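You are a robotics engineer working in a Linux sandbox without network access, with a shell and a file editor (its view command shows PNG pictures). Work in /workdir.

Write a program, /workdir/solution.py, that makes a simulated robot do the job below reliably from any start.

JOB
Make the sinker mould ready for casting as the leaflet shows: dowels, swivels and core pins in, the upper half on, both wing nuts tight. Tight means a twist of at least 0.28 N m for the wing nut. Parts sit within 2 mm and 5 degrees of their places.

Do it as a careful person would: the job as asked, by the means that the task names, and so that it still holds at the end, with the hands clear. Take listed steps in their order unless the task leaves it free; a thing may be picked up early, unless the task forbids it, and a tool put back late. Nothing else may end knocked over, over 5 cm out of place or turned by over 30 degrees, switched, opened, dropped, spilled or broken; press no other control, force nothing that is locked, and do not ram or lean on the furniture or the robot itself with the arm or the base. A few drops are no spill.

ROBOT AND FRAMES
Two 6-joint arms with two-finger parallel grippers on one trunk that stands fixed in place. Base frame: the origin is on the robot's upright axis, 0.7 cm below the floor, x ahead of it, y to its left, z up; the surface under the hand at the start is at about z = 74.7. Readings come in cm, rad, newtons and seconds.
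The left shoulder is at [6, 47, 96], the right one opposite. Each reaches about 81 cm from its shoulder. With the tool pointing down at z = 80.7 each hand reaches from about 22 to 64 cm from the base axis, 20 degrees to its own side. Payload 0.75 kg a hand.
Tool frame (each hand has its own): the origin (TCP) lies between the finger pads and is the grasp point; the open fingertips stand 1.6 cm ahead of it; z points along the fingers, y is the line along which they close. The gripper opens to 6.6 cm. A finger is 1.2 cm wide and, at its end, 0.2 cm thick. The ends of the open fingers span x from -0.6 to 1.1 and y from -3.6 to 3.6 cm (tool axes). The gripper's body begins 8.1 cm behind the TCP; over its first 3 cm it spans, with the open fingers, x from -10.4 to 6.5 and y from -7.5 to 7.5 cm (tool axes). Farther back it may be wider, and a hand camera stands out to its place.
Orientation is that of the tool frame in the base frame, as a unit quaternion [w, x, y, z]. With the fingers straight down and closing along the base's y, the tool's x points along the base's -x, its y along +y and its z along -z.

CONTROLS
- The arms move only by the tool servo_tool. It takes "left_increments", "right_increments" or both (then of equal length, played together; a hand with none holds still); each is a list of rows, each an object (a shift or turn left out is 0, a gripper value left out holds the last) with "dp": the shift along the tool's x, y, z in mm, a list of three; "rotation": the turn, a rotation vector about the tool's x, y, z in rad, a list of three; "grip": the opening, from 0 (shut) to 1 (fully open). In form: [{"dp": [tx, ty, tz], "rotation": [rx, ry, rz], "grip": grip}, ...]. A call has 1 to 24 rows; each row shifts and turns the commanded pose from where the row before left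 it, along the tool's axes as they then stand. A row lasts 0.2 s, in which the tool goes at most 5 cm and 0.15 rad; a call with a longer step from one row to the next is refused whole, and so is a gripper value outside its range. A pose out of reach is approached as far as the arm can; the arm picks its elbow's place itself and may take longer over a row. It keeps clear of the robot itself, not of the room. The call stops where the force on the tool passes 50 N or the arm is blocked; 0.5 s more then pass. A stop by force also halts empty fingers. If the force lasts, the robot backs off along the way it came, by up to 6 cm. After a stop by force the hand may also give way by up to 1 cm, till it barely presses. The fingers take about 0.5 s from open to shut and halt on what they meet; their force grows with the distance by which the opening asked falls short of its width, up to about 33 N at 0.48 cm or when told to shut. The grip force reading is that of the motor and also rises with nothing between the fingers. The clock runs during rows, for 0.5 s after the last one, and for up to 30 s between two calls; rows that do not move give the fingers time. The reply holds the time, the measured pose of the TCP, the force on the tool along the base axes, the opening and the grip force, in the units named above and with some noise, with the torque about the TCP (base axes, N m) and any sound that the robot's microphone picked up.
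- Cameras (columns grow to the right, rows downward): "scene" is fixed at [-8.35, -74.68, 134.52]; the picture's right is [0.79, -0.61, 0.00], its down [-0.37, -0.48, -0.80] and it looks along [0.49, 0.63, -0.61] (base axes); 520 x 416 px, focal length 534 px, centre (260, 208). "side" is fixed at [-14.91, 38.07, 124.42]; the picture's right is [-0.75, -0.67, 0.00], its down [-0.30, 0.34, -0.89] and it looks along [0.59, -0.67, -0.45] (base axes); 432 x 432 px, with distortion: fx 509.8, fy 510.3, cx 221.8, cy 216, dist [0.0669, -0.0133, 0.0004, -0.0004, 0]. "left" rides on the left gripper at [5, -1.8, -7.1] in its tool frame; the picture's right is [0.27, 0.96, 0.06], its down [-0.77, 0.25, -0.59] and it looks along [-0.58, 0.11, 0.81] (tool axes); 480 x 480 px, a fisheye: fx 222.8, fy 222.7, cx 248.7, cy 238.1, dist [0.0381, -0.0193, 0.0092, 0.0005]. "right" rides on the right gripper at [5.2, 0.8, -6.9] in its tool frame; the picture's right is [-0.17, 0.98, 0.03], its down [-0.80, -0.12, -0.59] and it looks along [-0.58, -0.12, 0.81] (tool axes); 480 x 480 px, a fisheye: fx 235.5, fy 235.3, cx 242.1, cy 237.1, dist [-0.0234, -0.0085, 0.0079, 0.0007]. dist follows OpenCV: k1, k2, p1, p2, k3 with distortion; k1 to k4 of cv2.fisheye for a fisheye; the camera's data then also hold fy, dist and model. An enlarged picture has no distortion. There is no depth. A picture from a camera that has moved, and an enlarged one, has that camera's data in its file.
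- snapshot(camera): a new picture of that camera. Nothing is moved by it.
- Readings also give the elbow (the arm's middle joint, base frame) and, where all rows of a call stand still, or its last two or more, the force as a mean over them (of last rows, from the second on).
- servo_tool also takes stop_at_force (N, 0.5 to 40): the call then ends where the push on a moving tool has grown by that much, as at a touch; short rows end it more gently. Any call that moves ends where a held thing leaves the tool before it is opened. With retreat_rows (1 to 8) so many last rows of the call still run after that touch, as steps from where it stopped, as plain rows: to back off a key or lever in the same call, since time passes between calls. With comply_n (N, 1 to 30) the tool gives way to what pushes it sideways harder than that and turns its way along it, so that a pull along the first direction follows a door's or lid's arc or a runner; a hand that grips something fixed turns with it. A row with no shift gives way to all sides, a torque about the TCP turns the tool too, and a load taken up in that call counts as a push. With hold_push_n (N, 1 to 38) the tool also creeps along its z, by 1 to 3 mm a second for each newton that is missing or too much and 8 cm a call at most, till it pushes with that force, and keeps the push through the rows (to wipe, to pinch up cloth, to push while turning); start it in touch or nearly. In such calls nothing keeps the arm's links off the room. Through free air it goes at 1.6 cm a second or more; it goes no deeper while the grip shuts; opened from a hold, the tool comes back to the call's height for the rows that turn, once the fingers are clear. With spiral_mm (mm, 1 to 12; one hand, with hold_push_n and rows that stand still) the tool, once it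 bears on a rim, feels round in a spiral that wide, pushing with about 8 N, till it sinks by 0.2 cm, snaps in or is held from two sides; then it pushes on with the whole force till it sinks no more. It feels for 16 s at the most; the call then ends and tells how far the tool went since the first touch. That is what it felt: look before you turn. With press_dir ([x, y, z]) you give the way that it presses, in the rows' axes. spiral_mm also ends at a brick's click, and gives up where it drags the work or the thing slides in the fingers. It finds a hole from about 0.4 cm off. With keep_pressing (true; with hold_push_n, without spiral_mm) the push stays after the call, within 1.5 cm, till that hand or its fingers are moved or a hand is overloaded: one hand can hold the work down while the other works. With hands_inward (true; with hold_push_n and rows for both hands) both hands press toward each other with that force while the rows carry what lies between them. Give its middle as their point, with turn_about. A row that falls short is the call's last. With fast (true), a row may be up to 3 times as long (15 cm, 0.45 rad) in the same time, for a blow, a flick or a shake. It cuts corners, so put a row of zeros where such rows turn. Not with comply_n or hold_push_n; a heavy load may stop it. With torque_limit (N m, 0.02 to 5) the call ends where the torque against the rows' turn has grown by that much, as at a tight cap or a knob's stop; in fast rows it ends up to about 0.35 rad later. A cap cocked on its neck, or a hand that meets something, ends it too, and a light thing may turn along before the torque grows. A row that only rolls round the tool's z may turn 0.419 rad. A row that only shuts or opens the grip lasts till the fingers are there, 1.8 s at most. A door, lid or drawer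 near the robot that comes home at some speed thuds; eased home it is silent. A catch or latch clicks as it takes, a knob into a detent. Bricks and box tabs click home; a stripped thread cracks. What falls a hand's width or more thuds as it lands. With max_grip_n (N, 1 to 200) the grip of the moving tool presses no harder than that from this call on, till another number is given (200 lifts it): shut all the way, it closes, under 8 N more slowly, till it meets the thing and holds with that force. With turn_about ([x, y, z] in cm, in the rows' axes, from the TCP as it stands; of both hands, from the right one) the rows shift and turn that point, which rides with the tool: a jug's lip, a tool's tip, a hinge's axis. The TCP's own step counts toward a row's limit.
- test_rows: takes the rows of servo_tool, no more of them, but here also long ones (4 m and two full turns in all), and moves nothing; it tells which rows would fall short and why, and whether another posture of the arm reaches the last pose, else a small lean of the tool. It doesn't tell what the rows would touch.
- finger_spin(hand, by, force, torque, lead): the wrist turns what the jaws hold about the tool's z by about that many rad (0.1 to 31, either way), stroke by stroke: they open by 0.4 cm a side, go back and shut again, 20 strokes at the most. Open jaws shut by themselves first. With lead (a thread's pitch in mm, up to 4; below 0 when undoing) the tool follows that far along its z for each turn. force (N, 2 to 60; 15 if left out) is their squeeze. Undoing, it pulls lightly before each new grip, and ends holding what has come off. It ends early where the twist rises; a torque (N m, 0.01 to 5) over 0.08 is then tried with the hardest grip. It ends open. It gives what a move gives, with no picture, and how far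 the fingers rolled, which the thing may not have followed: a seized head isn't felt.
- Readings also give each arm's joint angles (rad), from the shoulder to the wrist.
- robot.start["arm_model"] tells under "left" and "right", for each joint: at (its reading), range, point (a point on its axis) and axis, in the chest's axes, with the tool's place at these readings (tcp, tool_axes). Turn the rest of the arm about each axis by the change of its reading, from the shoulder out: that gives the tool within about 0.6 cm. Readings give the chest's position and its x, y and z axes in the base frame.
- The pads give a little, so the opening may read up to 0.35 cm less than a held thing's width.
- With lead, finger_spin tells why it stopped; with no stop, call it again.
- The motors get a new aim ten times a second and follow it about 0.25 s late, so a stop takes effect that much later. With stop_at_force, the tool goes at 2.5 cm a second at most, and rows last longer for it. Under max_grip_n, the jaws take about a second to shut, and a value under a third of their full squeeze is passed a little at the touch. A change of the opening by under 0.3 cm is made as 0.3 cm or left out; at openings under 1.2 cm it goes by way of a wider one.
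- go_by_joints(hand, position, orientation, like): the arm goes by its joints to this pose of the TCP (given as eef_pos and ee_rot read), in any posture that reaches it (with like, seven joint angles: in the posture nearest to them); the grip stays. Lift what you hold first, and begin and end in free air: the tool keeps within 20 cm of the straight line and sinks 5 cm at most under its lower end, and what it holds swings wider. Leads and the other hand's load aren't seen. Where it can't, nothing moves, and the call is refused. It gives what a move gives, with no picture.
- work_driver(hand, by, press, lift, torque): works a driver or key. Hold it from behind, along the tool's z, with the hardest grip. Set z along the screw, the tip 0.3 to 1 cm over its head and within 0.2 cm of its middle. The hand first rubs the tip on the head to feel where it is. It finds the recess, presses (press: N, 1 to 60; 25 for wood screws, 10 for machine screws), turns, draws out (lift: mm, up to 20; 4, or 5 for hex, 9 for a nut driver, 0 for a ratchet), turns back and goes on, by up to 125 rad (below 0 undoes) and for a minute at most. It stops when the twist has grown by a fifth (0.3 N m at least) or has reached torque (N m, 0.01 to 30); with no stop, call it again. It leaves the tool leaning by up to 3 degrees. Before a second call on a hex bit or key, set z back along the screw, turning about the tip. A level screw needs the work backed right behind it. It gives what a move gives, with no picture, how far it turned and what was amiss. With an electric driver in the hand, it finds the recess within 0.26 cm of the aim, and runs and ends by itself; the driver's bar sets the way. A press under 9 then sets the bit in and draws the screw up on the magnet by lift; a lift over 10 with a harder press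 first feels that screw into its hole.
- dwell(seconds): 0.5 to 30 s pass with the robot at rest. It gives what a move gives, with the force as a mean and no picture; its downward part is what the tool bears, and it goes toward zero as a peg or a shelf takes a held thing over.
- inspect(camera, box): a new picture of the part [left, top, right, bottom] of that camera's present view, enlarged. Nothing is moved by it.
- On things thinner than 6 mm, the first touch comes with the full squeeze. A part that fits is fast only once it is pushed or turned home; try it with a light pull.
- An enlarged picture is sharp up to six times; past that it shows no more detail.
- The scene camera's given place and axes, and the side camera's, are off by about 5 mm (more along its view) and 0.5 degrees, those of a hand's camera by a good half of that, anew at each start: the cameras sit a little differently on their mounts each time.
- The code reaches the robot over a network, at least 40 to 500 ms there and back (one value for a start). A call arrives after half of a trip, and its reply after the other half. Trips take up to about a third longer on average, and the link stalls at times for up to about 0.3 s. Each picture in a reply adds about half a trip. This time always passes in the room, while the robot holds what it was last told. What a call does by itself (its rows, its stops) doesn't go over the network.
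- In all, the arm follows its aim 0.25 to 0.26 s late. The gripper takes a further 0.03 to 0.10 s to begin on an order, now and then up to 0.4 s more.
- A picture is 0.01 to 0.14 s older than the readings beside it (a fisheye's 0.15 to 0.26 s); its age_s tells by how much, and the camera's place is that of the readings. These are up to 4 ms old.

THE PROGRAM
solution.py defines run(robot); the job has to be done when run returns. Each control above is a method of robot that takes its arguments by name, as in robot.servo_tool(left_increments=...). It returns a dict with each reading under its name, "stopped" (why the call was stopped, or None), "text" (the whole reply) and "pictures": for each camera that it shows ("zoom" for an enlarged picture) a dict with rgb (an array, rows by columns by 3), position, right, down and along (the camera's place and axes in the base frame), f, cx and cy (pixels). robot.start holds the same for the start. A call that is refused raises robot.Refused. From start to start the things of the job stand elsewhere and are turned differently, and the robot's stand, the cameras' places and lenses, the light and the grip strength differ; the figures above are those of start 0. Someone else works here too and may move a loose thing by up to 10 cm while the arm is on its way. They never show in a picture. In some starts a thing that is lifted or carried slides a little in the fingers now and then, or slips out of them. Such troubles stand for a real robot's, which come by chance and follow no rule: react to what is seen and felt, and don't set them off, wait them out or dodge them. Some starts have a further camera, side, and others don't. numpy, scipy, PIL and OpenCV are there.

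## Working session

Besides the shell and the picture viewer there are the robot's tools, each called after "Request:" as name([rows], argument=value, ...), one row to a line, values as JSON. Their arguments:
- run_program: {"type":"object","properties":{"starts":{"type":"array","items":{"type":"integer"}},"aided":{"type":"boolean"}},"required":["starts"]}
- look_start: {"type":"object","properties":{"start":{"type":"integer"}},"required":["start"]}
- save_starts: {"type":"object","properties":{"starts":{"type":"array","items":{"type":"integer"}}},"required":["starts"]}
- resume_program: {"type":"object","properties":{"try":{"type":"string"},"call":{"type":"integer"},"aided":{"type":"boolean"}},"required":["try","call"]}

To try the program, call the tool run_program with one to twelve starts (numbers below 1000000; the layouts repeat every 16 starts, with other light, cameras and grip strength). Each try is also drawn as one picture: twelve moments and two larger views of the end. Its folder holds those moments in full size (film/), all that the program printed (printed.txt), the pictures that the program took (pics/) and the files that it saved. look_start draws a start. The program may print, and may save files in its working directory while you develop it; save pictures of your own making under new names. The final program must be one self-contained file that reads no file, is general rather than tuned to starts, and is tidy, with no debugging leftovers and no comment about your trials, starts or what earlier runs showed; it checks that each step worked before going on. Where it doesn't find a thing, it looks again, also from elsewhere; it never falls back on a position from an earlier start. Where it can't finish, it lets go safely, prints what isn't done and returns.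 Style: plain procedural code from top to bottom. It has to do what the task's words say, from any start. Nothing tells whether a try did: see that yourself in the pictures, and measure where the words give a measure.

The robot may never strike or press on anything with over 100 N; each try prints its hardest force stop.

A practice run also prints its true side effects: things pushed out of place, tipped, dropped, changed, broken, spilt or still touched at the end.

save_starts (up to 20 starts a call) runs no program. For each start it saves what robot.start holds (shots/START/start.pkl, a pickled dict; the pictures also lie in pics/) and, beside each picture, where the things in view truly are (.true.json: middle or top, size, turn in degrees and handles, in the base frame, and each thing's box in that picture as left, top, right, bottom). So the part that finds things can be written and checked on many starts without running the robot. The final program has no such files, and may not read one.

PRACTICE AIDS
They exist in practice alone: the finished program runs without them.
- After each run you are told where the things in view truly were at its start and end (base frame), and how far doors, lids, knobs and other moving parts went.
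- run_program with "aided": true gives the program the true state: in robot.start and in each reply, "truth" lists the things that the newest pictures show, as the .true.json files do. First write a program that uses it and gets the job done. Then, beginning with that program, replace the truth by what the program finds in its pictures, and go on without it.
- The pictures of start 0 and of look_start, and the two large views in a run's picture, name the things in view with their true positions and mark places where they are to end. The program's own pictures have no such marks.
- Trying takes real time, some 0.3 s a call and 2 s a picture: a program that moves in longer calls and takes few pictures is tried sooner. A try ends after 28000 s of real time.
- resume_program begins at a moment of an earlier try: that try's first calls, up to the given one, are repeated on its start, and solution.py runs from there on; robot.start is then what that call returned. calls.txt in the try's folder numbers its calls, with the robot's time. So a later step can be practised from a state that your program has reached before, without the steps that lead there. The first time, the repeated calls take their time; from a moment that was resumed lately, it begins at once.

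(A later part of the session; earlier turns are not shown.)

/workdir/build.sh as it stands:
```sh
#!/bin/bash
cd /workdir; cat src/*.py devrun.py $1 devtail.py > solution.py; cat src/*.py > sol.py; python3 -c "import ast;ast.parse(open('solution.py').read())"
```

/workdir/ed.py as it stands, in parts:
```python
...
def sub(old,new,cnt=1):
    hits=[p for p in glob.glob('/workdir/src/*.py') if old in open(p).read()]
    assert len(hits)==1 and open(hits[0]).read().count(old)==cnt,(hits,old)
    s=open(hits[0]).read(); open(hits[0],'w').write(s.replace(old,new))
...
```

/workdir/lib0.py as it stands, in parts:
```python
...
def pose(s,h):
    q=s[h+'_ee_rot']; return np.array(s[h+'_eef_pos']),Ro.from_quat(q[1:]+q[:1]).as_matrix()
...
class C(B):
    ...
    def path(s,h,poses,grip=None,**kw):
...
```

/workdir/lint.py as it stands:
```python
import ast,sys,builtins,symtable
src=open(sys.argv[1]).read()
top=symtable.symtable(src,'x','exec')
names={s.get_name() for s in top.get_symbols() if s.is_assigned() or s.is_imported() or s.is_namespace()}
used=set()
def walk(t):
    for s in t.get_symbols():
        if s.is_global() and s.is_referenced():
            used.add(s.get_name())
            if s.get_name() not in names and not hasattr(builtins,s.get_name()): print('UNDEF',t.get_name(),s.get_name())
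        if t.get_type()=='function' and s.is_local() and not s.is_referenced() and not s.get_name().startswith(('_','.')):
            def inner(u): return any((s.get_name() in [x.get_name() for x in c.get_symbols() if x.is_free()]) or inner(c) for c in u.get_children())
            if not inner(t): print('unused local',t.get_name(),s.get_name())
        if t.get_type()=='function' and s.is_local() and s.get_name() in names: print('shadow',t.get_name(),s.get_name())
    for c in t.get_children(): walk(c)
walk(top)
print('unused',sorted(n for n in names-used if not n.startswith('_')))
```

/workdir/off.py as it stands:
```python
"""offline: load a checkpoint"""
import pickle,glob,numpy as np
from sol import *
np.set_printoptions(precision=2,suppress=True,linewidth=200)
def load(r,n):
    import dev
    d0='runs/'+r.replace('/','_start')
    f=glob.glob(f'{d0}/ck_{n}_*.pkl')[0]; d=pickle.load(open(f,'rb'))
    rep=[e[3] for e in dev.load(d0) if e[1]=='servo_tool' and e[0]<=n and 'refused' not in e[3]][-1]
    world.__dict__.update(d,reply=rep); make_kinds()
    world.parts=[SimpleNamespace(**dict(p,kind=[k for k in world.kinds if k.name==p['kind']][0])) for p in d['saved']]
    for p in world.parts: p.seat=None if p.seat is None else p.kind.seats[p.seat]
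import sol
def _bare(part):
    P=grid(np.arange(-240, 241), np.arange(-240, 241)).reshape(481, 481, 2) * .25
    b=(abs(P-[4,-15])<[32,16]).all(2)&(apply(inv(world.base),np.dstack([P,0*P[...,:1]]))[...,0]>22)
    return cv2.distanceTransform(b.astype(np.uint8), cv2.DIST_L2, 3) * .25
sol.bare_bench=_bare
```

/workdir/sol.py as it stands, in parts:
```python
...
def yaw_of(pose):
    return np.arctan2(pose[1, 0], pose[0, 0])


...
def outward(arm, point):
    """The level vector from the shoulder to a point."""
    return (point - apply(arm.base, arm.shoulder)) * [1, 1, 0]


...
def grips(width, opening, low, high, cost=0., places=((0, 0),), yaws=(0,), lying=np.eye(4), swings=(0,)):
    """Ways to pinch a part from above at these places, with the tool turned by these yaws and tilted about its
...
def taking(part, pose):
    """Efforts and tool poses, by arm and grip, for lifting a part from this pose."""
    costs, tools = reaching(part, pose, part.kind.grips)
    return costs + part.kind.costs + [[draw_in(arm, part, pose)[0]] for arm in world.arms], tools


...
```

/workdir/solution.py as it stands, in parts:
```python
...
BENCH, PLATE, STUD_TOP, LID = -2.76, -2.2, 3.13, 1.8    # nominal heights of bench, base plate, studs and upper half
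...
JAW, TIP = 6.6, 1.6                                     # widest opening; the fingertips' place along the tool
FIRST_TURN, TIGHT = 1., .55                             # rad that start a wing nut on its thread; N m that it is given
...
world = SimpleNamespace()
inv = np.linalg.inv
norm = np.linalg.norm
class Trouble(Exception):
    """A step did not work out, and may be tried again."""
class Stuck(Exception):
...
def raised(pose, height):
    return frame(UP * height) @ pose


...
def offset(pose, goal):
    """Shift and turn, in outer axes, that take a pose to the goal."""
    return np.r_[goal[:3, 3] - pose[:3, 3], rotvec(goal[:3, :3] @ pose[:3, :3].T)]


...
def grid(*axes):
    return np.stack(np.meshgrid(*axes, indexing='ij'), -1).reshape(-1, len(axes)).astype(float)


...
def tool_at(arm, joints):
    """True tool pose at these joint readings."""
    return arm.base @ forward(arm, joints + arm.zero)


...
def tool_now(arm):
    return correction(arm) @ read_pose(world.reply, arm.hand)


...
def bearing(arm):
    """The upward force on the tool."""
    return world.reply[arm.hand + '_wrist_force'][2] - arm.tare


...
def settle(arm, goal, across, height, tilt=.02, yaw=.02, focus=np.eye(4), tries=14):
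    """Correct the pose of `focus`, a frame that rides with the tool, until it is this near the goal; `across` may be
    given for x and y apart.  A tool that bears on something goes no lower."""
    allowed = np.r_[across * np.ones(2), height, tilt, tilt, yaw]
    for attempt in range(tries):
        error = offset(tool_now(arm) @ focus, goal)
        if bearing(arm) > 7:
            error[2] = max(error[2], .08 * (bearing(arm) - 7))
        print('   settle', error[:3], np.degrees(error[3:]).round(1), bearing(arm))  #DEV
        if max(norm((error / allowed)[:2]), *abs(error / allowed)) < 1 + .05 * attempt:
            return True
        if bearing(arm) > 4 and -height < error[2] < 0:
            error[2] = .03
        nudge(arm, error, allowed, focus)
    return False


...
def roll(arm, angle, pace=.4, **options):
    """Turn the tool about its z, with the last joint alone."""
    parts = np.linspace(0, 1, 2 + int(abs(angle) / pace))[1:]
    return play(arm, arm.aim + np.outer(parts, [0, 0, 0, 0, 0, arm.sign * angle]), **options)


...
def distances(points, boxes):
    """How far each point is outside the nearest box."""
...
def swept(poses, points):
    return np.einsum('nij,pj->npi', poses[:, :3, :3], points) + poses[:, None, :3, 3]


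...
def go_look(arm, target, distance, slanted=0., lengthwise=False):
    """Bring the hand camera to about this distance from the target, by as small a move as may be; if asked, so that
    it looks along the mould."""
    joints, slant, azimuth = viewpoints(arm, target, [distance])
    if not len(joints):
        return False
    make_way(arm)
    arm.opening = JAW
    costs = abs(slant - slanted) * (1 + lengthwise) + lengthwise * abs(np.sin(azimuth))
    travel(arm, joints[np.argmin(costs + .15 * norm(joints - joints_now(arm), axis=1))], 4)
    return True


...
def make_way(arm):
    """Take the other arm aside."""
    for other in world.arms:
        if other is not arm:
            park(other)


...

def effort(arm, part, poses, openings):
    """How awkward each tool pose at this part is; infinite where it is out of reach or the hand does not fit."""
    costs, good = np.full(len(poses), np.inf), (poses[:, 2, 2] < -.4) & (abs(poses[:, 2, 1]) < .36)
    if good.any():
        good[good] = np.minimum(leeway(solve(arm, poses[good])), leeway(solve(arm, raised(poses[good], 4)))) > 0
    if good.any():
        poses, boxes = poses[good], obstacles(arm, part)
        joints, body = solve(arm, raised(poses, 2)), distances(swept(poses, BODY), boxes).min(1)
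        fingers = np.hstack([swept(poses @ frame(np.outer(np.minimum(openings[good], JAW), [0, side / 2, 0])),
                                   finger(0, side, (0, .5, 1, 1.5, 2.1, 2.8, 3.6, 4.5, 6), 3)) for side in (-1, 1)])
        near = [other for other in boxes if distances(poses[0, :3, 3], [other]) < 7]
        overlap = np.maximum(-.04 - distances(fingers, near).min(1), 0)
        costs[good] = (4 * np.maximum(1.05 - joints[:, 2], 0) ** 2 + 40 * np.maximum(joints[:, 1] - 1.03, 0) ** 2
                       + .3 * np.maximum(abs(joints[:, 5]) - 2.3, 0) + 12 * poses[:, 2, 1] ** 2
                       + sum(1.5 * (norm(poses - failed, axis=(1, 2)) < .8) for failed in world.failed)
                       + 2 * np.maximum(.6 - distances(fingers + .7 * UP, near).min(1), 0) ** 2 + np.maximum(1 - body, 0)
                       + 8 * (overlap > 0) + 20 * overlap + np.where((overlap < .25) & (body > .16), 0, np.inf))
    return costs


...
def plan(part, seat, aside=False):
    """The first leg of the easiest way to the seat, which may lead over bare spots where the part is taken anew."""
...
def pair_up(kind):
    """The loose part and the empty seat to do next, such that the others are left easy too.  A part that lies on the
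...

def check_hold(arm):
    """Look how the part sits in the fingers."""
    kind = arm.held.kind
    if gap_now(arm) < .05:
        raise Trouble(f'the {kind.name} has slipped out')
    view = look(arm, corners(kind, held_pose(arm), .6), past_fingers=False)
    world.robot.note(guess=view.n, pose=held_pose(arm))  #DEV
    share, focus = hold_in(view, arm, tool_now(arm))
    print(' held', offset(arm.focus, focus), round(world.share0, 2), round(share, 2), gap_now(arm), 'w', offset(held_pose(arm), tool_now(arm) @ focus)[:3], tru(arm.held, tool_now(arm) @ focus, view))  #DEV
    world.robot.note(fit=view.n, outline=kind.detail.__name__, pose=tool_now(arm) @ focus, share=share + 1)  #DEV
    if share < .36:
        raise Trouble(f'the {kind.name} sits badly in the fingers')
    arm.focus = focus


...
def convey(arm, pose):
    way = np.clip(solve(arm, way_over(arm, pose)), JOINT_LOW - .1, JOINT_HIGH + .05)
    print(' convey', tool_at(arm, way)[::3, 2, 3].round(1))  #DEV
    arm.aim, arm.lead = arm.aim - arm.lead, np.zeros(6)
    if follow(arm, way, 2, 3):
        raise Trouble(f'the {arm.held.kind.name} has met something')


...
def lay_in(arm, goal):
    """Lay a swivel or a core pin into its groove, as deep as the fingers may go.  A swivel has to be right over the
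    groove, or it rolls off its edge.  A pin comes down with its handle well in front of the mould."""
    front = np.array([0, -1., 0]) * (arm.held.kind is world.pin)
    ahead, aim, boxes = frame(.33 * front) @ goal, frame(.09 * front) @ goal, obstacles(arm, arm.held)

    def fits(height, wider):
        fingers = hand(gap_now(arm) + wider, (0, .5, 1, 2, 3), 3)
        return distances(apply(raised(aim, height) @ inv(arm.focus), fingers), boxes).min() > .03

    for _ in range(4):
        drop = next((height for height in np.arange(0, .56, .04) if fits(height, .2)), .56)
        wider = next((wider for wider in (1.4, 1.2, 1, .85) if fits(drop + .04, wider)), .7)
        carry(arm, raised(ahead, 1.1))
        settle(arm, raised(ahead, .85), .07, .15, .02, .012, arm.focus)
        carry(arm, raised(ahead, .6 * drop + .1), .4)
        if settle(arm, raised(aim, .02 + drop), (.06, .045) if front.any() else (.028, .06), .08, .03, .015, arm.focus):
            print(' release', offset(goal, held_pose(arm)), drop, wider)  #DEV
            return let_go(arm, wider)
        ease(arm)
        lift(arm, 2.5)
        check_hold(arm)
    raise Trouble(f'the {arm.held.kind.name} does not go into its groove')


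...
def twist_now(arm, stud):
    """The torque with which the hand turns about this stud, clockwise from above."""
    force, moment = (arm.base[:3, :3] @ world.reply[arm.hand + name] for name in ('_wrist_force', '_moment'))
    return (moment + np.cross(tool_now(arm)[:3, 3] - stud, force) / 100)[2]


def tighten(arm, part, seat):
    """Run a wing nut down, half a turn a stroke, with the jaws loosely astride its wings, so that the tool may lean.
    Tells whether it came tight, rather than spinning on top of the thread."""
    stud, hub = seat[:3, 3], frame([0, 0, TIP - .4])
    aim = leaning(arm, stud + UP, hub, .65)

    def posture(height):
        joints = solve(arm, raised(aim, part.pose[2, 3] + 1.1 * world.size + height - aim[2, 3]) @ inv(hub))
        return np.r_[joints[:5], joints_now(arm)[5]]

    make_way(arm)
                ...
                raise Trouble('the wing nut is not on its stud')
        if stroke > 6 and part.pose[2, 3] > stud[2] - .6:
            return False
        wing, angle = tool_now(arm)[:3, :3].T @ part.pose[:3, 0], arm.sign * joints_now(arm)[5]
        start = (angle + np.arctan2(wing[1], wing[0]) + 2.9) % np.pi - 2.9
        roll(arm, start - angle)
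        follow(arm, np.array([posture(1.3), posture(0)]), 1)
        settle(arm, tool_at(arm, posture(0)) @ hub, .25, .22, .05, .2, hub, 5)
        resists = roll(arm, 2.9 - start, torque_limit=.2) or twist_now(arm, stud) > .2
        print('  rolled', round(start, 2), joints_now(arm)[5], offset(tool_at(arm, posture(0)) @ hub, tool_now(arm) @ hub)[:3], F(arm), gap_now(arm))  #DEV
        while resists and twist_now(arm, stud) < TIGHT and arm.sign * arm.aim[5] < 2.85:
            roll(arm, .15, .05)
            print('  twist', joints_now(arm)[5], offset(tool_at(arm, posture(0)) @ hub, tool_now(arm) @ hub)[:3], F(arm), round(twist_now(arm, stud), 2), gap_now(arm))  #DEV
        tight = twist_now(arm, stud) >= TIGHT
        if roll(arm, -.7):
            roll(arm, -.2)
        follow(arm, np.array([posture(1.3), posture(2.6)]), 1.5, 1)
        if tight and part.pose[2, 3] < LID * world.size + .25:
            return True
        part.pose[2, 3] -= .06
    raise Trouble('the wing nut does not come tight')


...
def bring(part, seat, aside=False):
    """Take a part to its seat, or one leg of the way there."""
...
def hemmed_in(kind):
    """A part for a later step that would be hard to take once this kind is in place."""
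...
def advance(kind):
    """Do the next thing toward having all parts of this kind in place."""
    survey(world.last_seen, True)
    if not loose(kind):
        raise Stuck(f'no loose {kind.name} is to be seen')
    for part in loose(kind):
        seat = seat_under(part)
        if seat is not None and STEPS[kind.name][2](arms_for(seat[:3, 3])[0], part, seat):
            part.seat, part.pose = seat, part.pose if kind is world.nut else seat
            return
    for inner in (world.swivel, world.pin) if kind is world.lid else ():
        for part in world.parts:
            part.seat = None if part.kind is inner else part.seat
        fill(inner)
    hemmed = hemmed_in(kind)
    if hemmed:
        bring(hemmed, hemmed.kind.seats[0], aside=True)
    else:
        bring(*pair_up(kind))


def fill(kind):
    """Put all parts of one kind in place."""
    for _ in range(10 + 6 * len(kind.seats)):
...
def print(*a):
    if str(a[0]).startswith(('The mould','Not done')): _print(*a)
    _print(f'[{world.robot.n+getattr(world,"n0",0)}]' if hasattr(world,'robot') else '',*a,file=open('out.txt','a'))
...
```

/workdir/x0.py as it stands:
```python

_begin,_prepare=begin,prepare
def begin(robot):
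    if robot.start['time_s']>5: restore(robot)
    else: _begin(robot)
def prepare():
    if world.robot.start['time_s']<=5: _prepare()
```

```bash
cd /workdir && for r in 041_start19 044_start38 045_start52 044_start35 045_start54 045_start48; do echo == $r; grep -a -B1 -E " twist " runs/$r/out.txt | sed 's/  */ /g; s/0\././g' | cut -c1-130 | awk '/rolled/{c=0} {c++; if(c<=8 && $0!="--") print}' | grep -v STOP | head -36; done
```

```text
== 041_start19
[881] rolled -.84 -1.752 [-.257 -.037 -.213] [-3.6 3.3 . -.04 -.07 . ] 2.0
[882] twist -1.895 [-.296 -.032 -.41 ] [ 3.6 -1.7 .1 .03 .06 .01] -.0 2.0
[883] twist -2.028 [-.293 -.077 -.204] [-4.9 4. -1.6 -.06 .03 .15] .16 2.12
[884] twist -2.189 [-.515 .126 -.32 ] [ 1.9 .5 3.8 -.06 .02 .09] .08 2.16
[885] twist -2.334 [-.606 .266 -.281] [ 1.3 -.8 -.1 -.12 -.1 .14] .13 2.2
[886] twist -2.482 [-.682 .412 -.15 ] [ 1.4 .4 -.3 -.16 -.16 .1 ] .09 2.26
[887] twist -2.635 [-.67 .635 -.115] [ 6.6 -3.6 -1. -.08 -.03 .11] .04 2.24
[888] twist -2.784 [-.565 .74 .037] [ 8.6 -4.2 -2.1 -.13 -.19 .12] .04 2.16
[896] rolled -2.0 1.115 [-.455 .426 .249] [ .8 -.8 .6 . .04 .02] 2.06
[897] twist .981 [-.369 .369 .005] [ 2.9 -2.5 -.7 .04 .06 -.02] -.04 2.06
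[898] twist .848 [-.47 .467 .145] [-1. 2.2 -2.3 -.04 -.07 .12] .13 2.14
[899] twist .684 [-.766 .573 .285] [-2.1 2.4 .8 .02 -.03 -.02] .01 2.08
[900] twist .543 [-.756 .674 .328] [-1.7 2.5 .1 -.11 -.07 .03] .06 2.12
[901] twist .387 [-.689 .674 .447] [-1.9 2.8 -1.9 -.07 -.11 .03] .06 2.16
[902] twist .244 [-.614 .72 .428] [ 1.4 1.1 .9 -.07 -.07 .01] .01 2.18
[903] twist .094 [-.546 .724 .469] [ 2.9 -2.9 2.6 .04 .1 .01] -.02 2.2
[1038] rolled -1.04 1.265 [ .81 .773 -.628] [ 8.2 6. 1.1 .06 .01 -.15] 2.3
[1039] twist 1.395 [ .802 .577 -.364] [-.6 -2.3 .1 -.01 -.07 -.01] -.02 2.18
[1040] twist 1.532 [ .554 .206 -.582] [ 1.9 1.5 6.1 -.06 .13 .03] .04 2.16
[1041] twist 1.689 [ .563 .151 -.572] [ . -.2 . -.02 .01 -.01] -.01 2.16
[1042] twist 1.836 [ .442 .134 -.584] [ 1.3 1.1 .7 -.05 .01 .02] .03 2.18
[1043] twist 1.984 [ .347 .055 -.573] [ .9 .4 1.5 .03 -.09 .02] .02 2.18
[1044] twist 2.135 [ .28 -.012 -.502] [ 3.4 2.5 1.6 -.05 .06 .03] .04 2.16
[1045] twist 2.288 [ .222 -.044 -.574] [ .3 -.6 3.6 .01 -.05 . ] .0 2.18
[1068] rolled -1.19 2.084 [.306 .224 .098] [-1.6 -1.7 .1 .02 -.01 -.01] 1.92
[1069] twist 2.227 [.335 .314 .188] [ 1.3 1.3 . -.06 .01 .03] .04 2.26
[1070] twist 2.332 [.415 .289 .178] [-2.6 -3.7 4.4 -.15 . .42] .4 2.32
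[1071] twist 2.44 [.409 .237 .216] [-5.1 -4.9 7.3 -.4 -.1 .68] .65 2.36
== 044_start38
[606] rolled -1.08 .016 [.005 .252 .108] [ . .3 .3 -.04 .03 -.02] 2.12
[607] twist .152 [.079 .176 .067] [-.9 -.1 -.5 -.04 -.02 .01] .01 2.12
[608] twist .257 [.075 .285 .069] [ .8 -1.4 -.2 .07 .04 .42] .42 2.2
[609] twist .354 [.13 .277 .069] [-3. -4.9 3.9 .49 -.13 .95] .93 2.3
[646] rolled -2.74 2.841 [-1.186 -.71 -.144] [-4.4 -1.3 -2.1 -.11 .03 . ] 1.57
[647] twist 3.002 [-1.333 -.902 -.054] [ 4. 5.4 2. -.03 -.02 .06] -.04 2.21
[699] rolled -.85 2.808 [-.86 -.48 -.138] [ 1.9 2.2 .6 .02 -.04 . ] 3.17
[700] twist 2.955 [-.776 -.315 -.121] [ 2.4 1.4 .7 .02 -.06 .03] .01 2.23
[731] rolled -2.23 -.415 [-.827 -.249 .197] [-.5 -.7 .6 .02 -.05 . ] 2.14
[732] twist -.281 [-.774 -.227 .202] [ 1. .7 3.7 -.1 .05 .02] .01 2.2
[733] twist -.145 [-.805 -.156 .246] [ .6 -.2 -1.1 .02 -.09 .05] .05 2.21
[734] twist -.005 [-.774 -.002 .377] [ 3. 1.1 5.6 -.4 -.06 .01] -.0 2.23
[735] twist .15 [-.712 .138 .465] [ 2.5 .9 6.6 -.27 .02 .01] .0 2.2
[736] twist .305 [-.643 .288 .546] [ 1. -.6 4.1 -.03 -.13 .05] .05 2.2
[737] twist .459 [-.516 .386 .525] [ 2.8 .9 2.7 -.17 .05 .05] .05 2.2
[738] twist .613 [-.427 .44 .465] [-.7 -2.3 .7 . -.04 .02] .02 2.21
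[775] rolled -1.7 -.209 [.934 .577 .558] [-1. -1. .1 .06 .03 -.04] 2.14
[776] twist -.073 [.924 .618 .531] [-1.7 -1.5 6.6 -.01 .11 .09] .07 2.14
[777] twist .086 [.947 .614 .561] [-1.7 -1.7 -.7 .07 -.1 .02] -.0 2.14
[778] twist .236 [.901 .636 .682] [-3.6 -3.7 .3 .04 -.06 -.02] -.07 2.14
[779] twist .386 [.842 .651 .643] [ 2.4 1.5 -.3 -.01 .02 .03] .06 2.14
[780] twist .536 [.858 .722 .784] [ 2.9 1.9 .4 -.04 .07 -.01] .03 2.14
[781] twist .679 [.793 .646 .921] [-.8 . .5 .01 .05 . ] -.01 2.14
[782] twist .833 [.819 .679 .942] [-1.4 -1. .4 -.03 .01 .01] -.01 2.14
[802] rolled -1.71 -.944 [-.222 -.13 .222] [-2. -.1 -.8 .07 -.02 -.01] 2.02
[803] twist -.815 [-.105 .145 .227] [ .7 .5 2.5 -.09 .05 .04] .04 2.3
[804] twist -.714 [-.192 .189 .281] [ 3.2 2.7 5.6 -.29 .07 .43] .43 2.38
[805] twist -.593 [-.215 .166 .333] [ 3.4 2.3 4.7 -.36 .01 .69] .69 2.5
== 045_start52
[678] rolled -.89 -2.723 [-.277 .566 -.116] [ 3.1 -3.4 .5 .04 .04 .03] 2.2
[679] twist -2.859 [-.217 .57 -.072] [ 2.5 -3.3 4.5 . .04 .02] -.0 2.2
[692] rolled -1.01 -.487 [ .116 -.265 .032] [ .9 -.6 .7 .03 .07 . ] 2.09
[693] twist -.63 [ .074 -.292 -.208] [-.2 -1. .5 .02 .01 .01] .02 2.09
[694] twist -.749 [ .064 -.299 -.07 ] [-1.4 1.7 .1 -.1 -.09 .25] .24 2.2
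[695] twist -.899 [-.114 -.292 -.112] [-4.9 4.7 -2.2 . . .31] .3 2.36
[696] twist -1.04 [-.272 -.224 -.17 ] [-8. 8.4 9. -.14 -.14 .42] .42 2.47
[697] twist -1.182 [-.464 -.175 -.152] [-5.6 6.8 -2.2 .15 .1 .43] .44 2.51
[698] twist -1.339 [-.615 .023 -.181] [-8. 9.7 .5 -.07 .03 .35] .4 2.51
[715] rolled -.16 -.92 [-.919 -.034 -.339] [-1.1 12.7 6.5 . -.25 -.28] 2.32
[716] twist -1.026 [-.727 -.147 -.304] [-7.4 9.9 .2 .03 -.05 -.08] -.05 2.28
[717] twist -1.171 [-.53 -.187 -.294] [-5.8 5.8 1.3 .11 .07 .01] .03 2.28
[718] twist -1.299 [-.619 -.074 -.281] [-5. 6.2 1.2 .09 .12 .16] .18 2.32
[719] twist -1.454 [-.793 .164 -.262] [-5.6 7.6 -.1 -.07 -.07 .13] .18 2.24
[720] twist -1.614 [-.834 .431 -.261] [ .4 2.4 -.4 .06 .02 -.01] -.01 2.13
[721] twist -1.763 [-.945 .573 -.185] [ .4 -.4 .7 .03 .01 -.01] -.02 2.13
[735] rolled -.13 -.81 [ .157 -.097 .17 ] [-3.2 2.7 .5 -.06 .02 . ] 2.17
[736] twist -.944 [ .147 -.032 .158] [ 2.2 -1.7 .6 .02 .03 .04] .04 2.17
[737] twist -1.075 [ .121 -.162 .063] [-2. 2.6 6.6 . .01 .16] .15 2.17
[738] twist -1.107 [ .104 -.182 .08 ] [-4.2 1.8 -3.6 .13 .13 1.3 ] 1.3 2.2
[858] rolled -.91 .204 [ .124 .166 -.064] [-1.2 -.9 .6 -.03 .03 .02] 2.17
[859] twist .353 [ .105 .218 -.05 ] [-1.5 -.4 -.5 .05 .02 -.01] -.01 2.17
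[860] twist .461 [ .146 .187 -.062] [-.7 -1.8 .2 .1 -.02 .34] .34 2.17
[861] twist .548 [ .157 .201 -.057] [ .3 -.7 2.7 -.2 .17 .94] .94 2.2
== 044_start35
[828] rolled -.95 -1.677 [-.129 -.178 .108] [-1.5 1.2 . .05 .09 . ] 1.98
[829] twist -1.813 [ .045 -.143 .129] [-2.1 .8 .5 . -.02 .02] .02 2.0
[830] twist -1.925 [ .068 -.186 .097] [-1.9 .5 4.5 -.07 .15 .29] .29 2.05
[831] twist -2.049 [-.114 -.173 .082] [-3.5 2.4 4.7 -.13 .18 .48] .48 2.37
[832] twist -2.15 [-.155 -.149 .091] [-2.8 .6 7.1 -.7 .26 .87] .87 2.42
[944] rolled -.96 2.182 [-.377 -.522 -.454] [ 2.4 3. -1.2 .07 -.02 .03] 2.13
[945] twist 2.307 [-.48 -.54 -.445] [ 5.7 6.4 1.5 -.01 -.04 .07] .0 2.17
[946] twist 2.457 [-.564 -.579 -.294] [ 2. 3.6 1.6 .05 -.13 .11] .07 2.22
[947] twist 2.62 [-.769 -.652 -.136] [ 3.2 2.2 4.1 -.06 .01 -.03] -.07 2.1
[948] twist 2.766 [-.816 -.618 -.027] [ 2. 2.1 3.7 -.05 -.02 .03] .0 2.1
[949] twist 2.906 [-.922 -.574 .002] [ 4.9 3.8 4. . -.03 .04] -.02 2.11
[955] rolled -1.9 -.96 [-.565 -.356 .014] [ .8 .7 . -.06 .09 . ] 2.09
[956] twist -.827 [-.563 -.316 .021] [ 1.2 1.9 5.2 -.06 .07 .12] .11 2.21
[957] twist -.752 [-.613 -.338 .039] [ .3 .3 1.9 -.3 -.5 .59] .59 2.32
== 045_start54
[591] rolled -1.1 2.162 [ .178 .065 -.017] [ . -.4 .5 -.04 .01 .06] 2.16
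[592] twist 2.295 [ .081 -.027 -.019] [-1.1 . -.7 .03 -.02 .04] .04 2.16
[593] twist 2.407 [ .079 -.062 -.01 ] [-.1 -.5 -.2 -.19 .01 .36] .36 2.21
[594] twist 2.503 [ .09 -.032 -.018] [-.4 -.7 .9 -.35 .07 .81] .81 2.34
[729] rolled -1.47 2.608 [-.707 -.669 .022] [ .7 1.5 .9 .06 -.09 .01] 2.18
[730] twist 2.742 [-.814 -.618 .068] [ 3.9 3.9 2.2 .02 -.06 .05] -.0 2.21
[731] twist 2.899 [-.824 -.58 .194] [ 3.3 3.4 5.3 -.05 .01 . ] -.04 2.18
[738] rolled -1.76 -.951 [-.267 -.023 .327] [ .6 1.9 . -.05 .07 -.01] 2.08
[739] twist -.833 [-.223 .072 .249] [ . 1.4 2.3 -.07 -.03 .06] .06 2.13
[740] twist -.716 [-.276 .065 .389] [ 3.8 3.9 -4.7 -.14 .12 .41] .4 2.26
[741] twist -.602 [-.354 .041 .414] [ .2 1.5 -.7 -.28 -.12 .7 ] .7 2.47
== 045_start48
[567] rolled -1.1 -.066 [-.072 .236 .031] [-.9 -1.1 . .01 -.03 . ] 1.95
[568] twist .077 [-.111 .213 .031] [ 1.1 -.7 .9 -.03 .04 -.01] -.01 1.95
[569] twist .185 [-.092 .257 .031] [ .2 -.8 1.1 .05 -.08 .4 ] .4 2.1
[570] twist .281 [-.091 .279 .031] [ 1.2 -2.2 .7 .01 -.03 .76] .76 2.25
[683] rolled -1.04 .468 [.311 .127 .047] [-2.1 -1.8 -.2 .03 .01 -.03] 2.01
[684] twist .602 [.29 .168 .057] [-1.6 -2.3 .1 .04 -.04 . ] -.01 2.01
[685] twist .698 [.313 .104 .047] [-3.1 -3.3 1.5 .22 -.12 .52] .51 2.1
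[686] twist .813 [.317 .077 .047] [ .3 -1.3 6.3 .04 .07 .83] .83 2.1
```

```bash
cd /workdir && cp -r src bak/src_045 && cat ed.py | head -30 && cat > tmp/e.py <<'E'
import sys; sys.path.insert(0,'/workdir')
from ed import *
# settle: persistent contact a little above the goal
sub('''        if bearing(arm) > 7:
            error[2] = max(error[2], .08 * (bearing(arm) - 7))
''','''        if bearing(arm) > 3.8 and attempt > 2 and -.2 < error[2] < -height:
            goal, error[2] = raised(goal, -error[2]), -.01
        if bearing(arm) > 7:
            error[2] = max(error[2], .08 * (bearing(arm) - 7))
''')
sub('''    for _ in range(4):
        drop = next(''','''    for lenience in (1, 1.3, 1.8, 2.5):
        drop = next(''')
sub('''        if settle(arm, raised(aim, .02 + drop), (.06, .045) if front.any() else (.028, .06), .08, .03, .015, arm.focus):
''','''        across = np.array([.06, .045] if front.any() else [.028, .06])
        if settle(arm, raised(aim, .02 + drop), across * lenience, .08 * lenience, .03, .015, arm.focus):
''')
# studs against the root of the fingers
sub('''def effort(arm, part, poses, openings):''','''def stud_room(poses, openings):
    """How far the tops of the studs stay from the wide upper part of the fingers."""
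    x, y, z = np.moveaxis(swept(inv(poses), grid([-8.5, 8.5], [0], [STUD_TOP]) * world.size), -1, 0)
    depth = TIP - z
    return np.max([abs(x) - .42 * depth, abs(y) - openings[:, None] / 2 - .47 * depth, 5 - depth], axis=0).min(1) - .3


def effort(arm, part, poses, openings):''')
sub('''        overlap = np.maximum(-.04 - distances(fingers, near).min(1), 0)
''','''        overlap = np.maximum(-np.minimum(distances(fingers, near).min(1) + .04, stud_room(poses, openings[good])), 0)
''')
# relay legs need no exact hold
sub('''def check_hold(arm):
    """Look how the part sits in the fingers."""''','''def check_hold(arm, exactly=True):
    """Check that the part is still in the fingers, and look how it sits in them."""''')
sub('''    if share < .36:
        raise Trouble(f'the {kind.name} sits badly in the fingers')
    arm.focus = focus
''','''    if share > .36:
        arm.focus = focus
    elif exactly or kind is world.lid:
        raise Trouble(f'the {kind.name} sits badly in the fingers')
''')
sub('''    check_hold(arm)
    convey(arm, raised(goal, height))
    check_hold(arm)
''','''    check_hold(arm, leg.final)
    convey(arm, raised(goal, height))
    check_hold(arm, leg.final)
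''')
sub('''    for inner in (world.swivel, world.pin) if kind is world.lid else ():
        for part in world.parts:
            part.seat = None if part.kind is inner else part.seat
        fill(inner)
    hemmed = hemmed_in(kind)
    if hemmed:
        bring(hemmed, hemmed.kind.seats[0], aside=True)
    else:
        bring(*pair_up(kind))
''','''    hemmed = hemmed_in(kind)
    if hemmed:
        return bring(hemmed, hemmed.kind.seats[0], aside=True)
    for inner in (world.swivel, world.pin) if kind is world.lid else ():
        for part in world.parts:
            part.seat = None if part.kind is inner else part.seat
        fill(inner)
    bring(*pair_up(kind))
''')
# tighten
sub('''    make_way(arm)
    arm.opening = 2.15 * world.size
''','''    def astride():
        return norm(offset(tool_at(arm, posture(0)) @ hub, tool_now(arm) @ hub)[:3]) < .85

    make_way(arm)
    arm.opening, slowly, needed = 2.15 * world.size, False, TIGHT
''')
sub('''        resists = roll(arm, 2.9 - start, torque_limit=.2) or twist_now(arm, stud) > .2
''','''        slowly = slowly or roll(arm, 2.9 - start, torque_limit=.2) or twist_now(arm, stud) > .2
''')
sub('''        while resists and twist_now(arm, stud) < TIGHT and arm.sign * arm.aim[5] < 2.85:
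''','''        while slowly and astride() and twist_now(arm, stud) < needed and arm.sign * arm.aim[5] < 2.85:
''')
sub('''        tight = twist_now(arm, stud) >= TIGHT
''','''        tight, slowly = twist_now(arm, stud) >= needed, slowly and not astride()
        needed = max(needed - .04 * slowly, .43)
''')
sub('''    Tells whether it came tight, rather than spinning on top of the thread."""''','''    Where they are thrown off, the next stroke is a slow one.  Tells whether the nut came tight, rather than spinning on
    top of the thread."""''')
E
python3 tmp/e.py && ./build.sh x0.py && python3 lint.py solution.py | grep -v "shadow\|unused local"; cat > tmp/p.py <<'E'
import sys; sys.path.insert(0,'/workdir')
from off import *
import glob,os
for r,n in (('045/60',1004),('045/60',1063),('045/76',None),('044/44',None)):
    if n is None:
        n=min(int(os.path.basename(f).split('_')[1]) for f in glob.glob('runs/'+r.replace('/','_start')+'/ck_*_upp.pkl'))
    load(r,n); world.failed=[]
    h=hemmed_in(world.lid); print(r,n,h and h.pose[:3,3])
    for k in range(4):
        leg=plan(h,h.kind.seats[0],True); print(stud_room(leg.start[None],np.array([leg.opening]))); world.failed.append(leg.start)
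E
python3 tmp/p.py
```

```text
import glob
def sub(old,new,cnt=1):
    hits=[p for p in glob.glob('/workdir/src/*.py') if old in open(p).read()]
    assert len(hits)==1 and open(hits[0]).read().count(old)==cnt,(hits,old)
    s=open(hits[0]).read(); open(hits[0],'w').write(s.replace(old,new))
def fn(name,new):
    """replace a whole top-level function"""
    import re
    for p in glob.glob('/workdir/src/*.py'):
        s=open(p).read(); m=re.search(r'^def %s\(.*?(?=\n\n\n|\Z)'%name,s,re.S|re.M)
        if m:
            open(p,'w').write(s[:m.start()]+(new.strip('\n')+s[m.end():] if new.strip() else s[m.end():].lstrip('\n'))); return
    assert 0,name
unused ['rep', 'truth0']
045/60 1004 [-5.74 -1.88  0.  ]
PLAN swivel right 2.27 relay 4.35 [ 0.7   1.11  0.86  0.69  0.69 -1.2 ] [ 0.93  0.77  1.7   1.21  0.62 -2.08] [  0.8 -25.6]
[3.76]
PLAN swivel right 3.77 relay 4.35 [ 0.7   1.11  0.86  0.69  0.69 -1.2 ] [ 0.93  0.77  1.7   1.21  0.62 -2.08] [  0.8 -25.6]
[3.76]
PLAN swivel left 3.79 relay 1.26 [ 0.86  1.02  0.92 -0.34  0.89 -2.32] [0.93 0.96 1.14 0.43 1.2  1.05] [ -0.7 -23.9]
[3.53]
PLAN swivel left 4.85 relay 0.86 [ 0.87  1.02  0.94 -0.46  0.81 -2.23] [0.93 0.97 1.13 0.53 1.24 1.  ] [  0.1 -25.2]
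[3.]
045/60 1063 NoneTraceback (most recent call last):
  File "/workdir/tmp/p.py", line 10, in <module>
    leg=plan(h,h.kind.seats[0],True); print(stud_room(leg.start[None],np.array([leg.opening]))); world.failed.append(leg.start)
               ^^^^^^
AttributeError: 'NoneType' object has no attribute 'kind'
```

```bash
cd /workdir && sed -i "s/def load(r,n):/def load(r,n,tag='*'):/; s/ck_{n}_\*.pkl/ck_{n}_{tag}.pkl/" off.py && cat > tmp/p.py <<'E'
import sys; sys.path.insert(0,'/workdir')
from off import *
import glob,os
for r,n,tag in (('045/60',None,'dow'),('045/60',1004,'upp'),('045/60',1063,'upp'),('045/60',1168,'upp'),('045/76',None,'dow'),('045/76',None,'upp'),('044/44',None,'dow'),('044/44',None,'upp')):
    if n is None:
        n=min(int(os.path.basename(f).split('_')[1]) for f in glob.glob('runs/'+r.replace('/','_start')+f'/ck_*_{tag}.pkl'))
    load(r,n,tag); world.failed=[]
    h=hemmed_in(world.lid); print(r,n,h and h.pose[:3,3])
    h=[p for p in world.parts if p.kind is world.nut and p.pose[1,3]>3][0]
    print(h.pose[:3,3], np.degrees(yaw_of(h.pose)), taking(h,h.pose)[0].min(1))
    for k in range(3):
        try: leg=plan(h,h.kind.seats[0],True)
        except Trouble as t: print(t); break
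        print(stud_room(leg.start[None],np.array([leg.opening]))); world.failed.append(leg.start)
E
python3 tmp/p.py
```

```text
045/60 152 [ 2.43  5.52 -2.3 ]
[-6.77  6.17 -2.73] 8.821648739088428 [4.56  inf]
PLAN wing nut left 6.21 relay 0.34 [ 0.54  1.2   0.78  0.88  0.64 -1.3 ] [ 0.8   0.86  1.52  1.07  1.   -2.23] [ -1.2 -24.9]
[1.1]
PLAN wing nut left 7.71 relay 0.34 [ 0.54  1.2   0.78  0.88  0.64 -1.3 ] [ 0.8   0.86  1.52  1.07  1.   -2.23] [ -1.2 -24.9]
[1.1]
PLAN wing nut left 9.21 relay 0.34 [ 0.54  1.2   0.78  0.88  0.64 -1.3 ] [ 0.8   0.86  1.52  1.07  1.   -2.23] [ -1.2 -24.9]
[1.1]
045/60 1004 [-6.77  6.17 -2.73]
[-6.77  6.17 -2.73] 8.821648739088428 [4.56  inf]
PLAN wing nut left 6.21 relay 0.34 [ 0.54  1.2   0.78  0.88  0.64 -1.3 ] [ 0.8   0.86  1.52  1.07  1.   -2.23] [ -1.2 -24.9]
[1.1]
PLAN wing nut left 7.71 relay 0.34 [ 0.54  1.2   0.78  0.88  0.64 -1.3 ] [ 0.8   0.86  1.52  1.07  1.   -2.23] [ -1.2 -24.9]
[1.1]
PLAN wing nut left 9.21 relay 0.34 [ 0.54  1.2   0.78  0.88  0.64 -1.3 ] [ 0.8   0.86  1.52  1.07  1.   -2.23] [ -1.2 -24.9]
[1.1]
045/60 1063 None
[-6.86  6.74 -2.73] -149.35583823465976 [inf inf]
no hand can bring the wing nut to its place
045/60 1168 None
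[-6.77  6.89 -2.72] -147.35305263913213 [inf inf]
no hand can bring the wing nut to its place
045/76 190 [ 2.44  5.53 -2.31]
[-6.78  6.19 -2.74] 8.511506822597218 [inf inf]
no hand can bring the wing nut to its place
045/76 559 None
[-6.78  6.19 -2.74] 8.511506822597218 [inf inf]
no hand can bring the wing nut to its place
044/44 121 [ 2.41  5.51 -2.31]
[-6.76  6.14 -2.74] 8.53057826101706 [12.98   inf]
PLAN wing nut left 14.63 relay 0.34 [ 0.53  1.2   0.77  0.88  0.64 -1.3 ] [ 0.79  0.9   1.41  1.03  1.04 -2.17] [ -0.4 -23.1]
[1.09]
PLAN wing nut left 16.13 relay 0.34 [ 0.53  1.2   0.77  0.88  0.64 -1.3 ] [ 0.79  0.9   1.41  1.03  1.04 -2.17] [ -0.4 -23.1]
[1.09]
PLAN wing nut left 17.63 relay 0.34 [ 0.53  1.2   0.77  0.88  0.64 -1.3 ] [ 0.79  0.9   1.41  1.03  1.04 -2.17] [ -0.4 -23.1]
[1.09]
044/44 425 [-6.76  6.14 -2.74]
[-6.76  6.14 -2.74] 8.53057826101706 [12.98   inf]
PLAN wing nut left 14.63 relay 0.34 [ 0.53  1.2   0.77  0.88  0.64 -1.3 ] [ 0.79  0.9   1.41  1.03  1.04 -2.17] [ -0.4 -23.1]
[1.09]
PLAN wing nut left 16.13 relay 0.34 [ 0.53  1.2   0.77  0.88  0.64 -1.3 ] [ 0.79  0.9   1.41  1.03  1.04 -2.17] [ -0.4 -23.1]
[1.09]
PLAN wing nut left 17.63 relay 0.34 [ 0.53  1.2   0.77  0.88  0.64 -1.3 ] [ 0.79  0.9   1.41  1.03  1.04 -2.17] [ -0.4 -23.1]
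[1.09]
```

```bash
cd /workdir && cat > tmp/p.py <<'E'
import sys; sys.path.insert(0,'/workdir')
from off import *
import glob,os
np.set_printoptions(precision=1,linewidth=250)
sol.TILTS=np.radians(np.r_[-60:-29:3,30:61:3])
for r,n,tag in (('045/60',1004,'upp'),('045/60',1168,'upp'),('045/76',None,'upp'),('044/44',None,'upp')):
    if n is None:
        n=min(int(os.path.basename(f).split('_')[1]) for f in glob.glob('runs/'+r.replace('/','_start')+f'/ck_*_{tag}.pkl'))
    load(r,n,tag); world.failed=[]
    h=[p for p in world.parts if p.kind is world.nut and p.pose[1,3]>3][0]
    arm=[a for a in world.arms if a.hand=='left'][0]
    print(r,world.size.round(3), norm(outward(arm,h.pose[:3,3])).round(1), np.degrees(arm.zero))
    print('     ',np.degrees(sol.TILTS))
    for t in range(2):
      for sw in np.arange(-60,61,6):
        g=grips(.34,1.8,1.2,1.8,3,[(1.4,0)],[0],swings=[sw])
        P=h.pose@world.nut.turns[t]@np.array([x[0] for x in g])
        c=np.minimum(effort(arm,h,P,np.full(len(P),1.8)),99)
        g=grips(.34,1.8,1.2,1.8,3,[(1.4,0)],[180],swings=[sw])
        P=h.pose@world.nut.turns[t]@np.array([x[0] for x in g])
        c=np.minimum(c,effort(arm,h,P,np.full(len(P),1.8)))
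        if c.min()<99: print(t,sw,' '.join('%4.1f'%x if x<99 else '   .' for x in c))
E
python3 tmp/p.py; python3 - <<'E'
import pickle
s=pickle.load(open('/workdir/shots/0/start.pkl','rb')); print(s['arm_model']['left']['range'])
E
```

```text
045/60 0.99 71.2 [-0.2  0.  -0.   0.2 -0.   2.7]
      [-60. -57. -54. -51. -48. -45. -42. -39. -36. -33. -30.  30.  33.  36.  39.  42.  45.  48.  51.  54.  57.  60.]
1 24    . 12.4  9.8  9.2  9.0  0.9    .    .    .    .    .    .    .    .    .    .    .    .    .    .    .    .
1 30    . 12.4 10.8 10.1  9.7  0.5  0.7    .    .    .    .    .    .    .    .    .    .    .    .    .    .    .
1 36    .    .    .    . 13.2 12.8 12.7 12.9    .    .    .    .    . 13.5    .    .    .    .    .    .    .    .
045/60 0.99 71.9 [-0.2  0.  -0.   0.2 -0.   2.7]
      [-60. -57. -54. -51. -48. -45. -42. -39. -36. -33. -30.  30.  33.  36.  39.  42.  45.  48.  51.  54.  57.  60.]
0 0    . 11.7  0.8  0.7    .    .    .    .    .    .    .    .    .    .    .    .    .    .    .    .    .    .
0 6    . 11.6  0.7  0.5  0.7  0.7  0.9    .    .    .    .    .    .    .    .    .    .    .    .    .    .    .
0 12    .    .    .    . 13.6 13.5 13.4 13.2    .    .    .    .    .    .    .    .    .    .    .    .    .    .
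045/76 0.992 71.3 [-0.2  0.1  0.   0.2 -0.   2.6]
      [-60. -57. -54. -51. -48. -45. -42. -39. -36. -33. -30.  30.  33.  36.  39.  42.  45.  48.  51.  54.  57.  60.]
1 24    . 12.8  9.5  9.1  8.9  0.9    .    .    .    .    .    .    .    .    .    .    .    .    .    .    .    .
1 30    . 12.9 10.6 10.0  9.7  0.6  0.7    .    .    .    .    .    .    .    .    .    .    .    .    .    .    .
1 36    .    .    .    . 13.1 12.6 12.6 12.7    .    .    .    .    . 13.5    .    .    .    .    .    .    .    .
044/44 0.992 71.2 [ 0.1 -0.   0.   0.2  0.   2.5]
      [-60. -57. -54. -51. -48. -45. -42. -39. -36. -33. -30.  30.  33.  36.  39.  42.  45.  48.  51.  54.  57.  60.]
1 24    . 12.5 10.4 10.0  9.7  0.9    .    .    .    .    .    .    .    .    .    .    .    .    .    .    .    .
1 30    . 12.5 11.5 10.8  9.8  0.5  0.7    .    .    .    .    .    .    .    .    .    .    .    .    .    .    .
1 36    .    .    .    . 13.4 12.9 12.9 13.0    .    .    .    .    . 13.8    .    .    .    .    .    .    .    .
[[-3.05433, 3.05433], [-1.81514, 1.22173], [0.0, 0.0], [0.03491, 3.10669], [-3.05433, 3.05433], [-1.8326, 2.19911], [-3.05433, 3.05433]]
```

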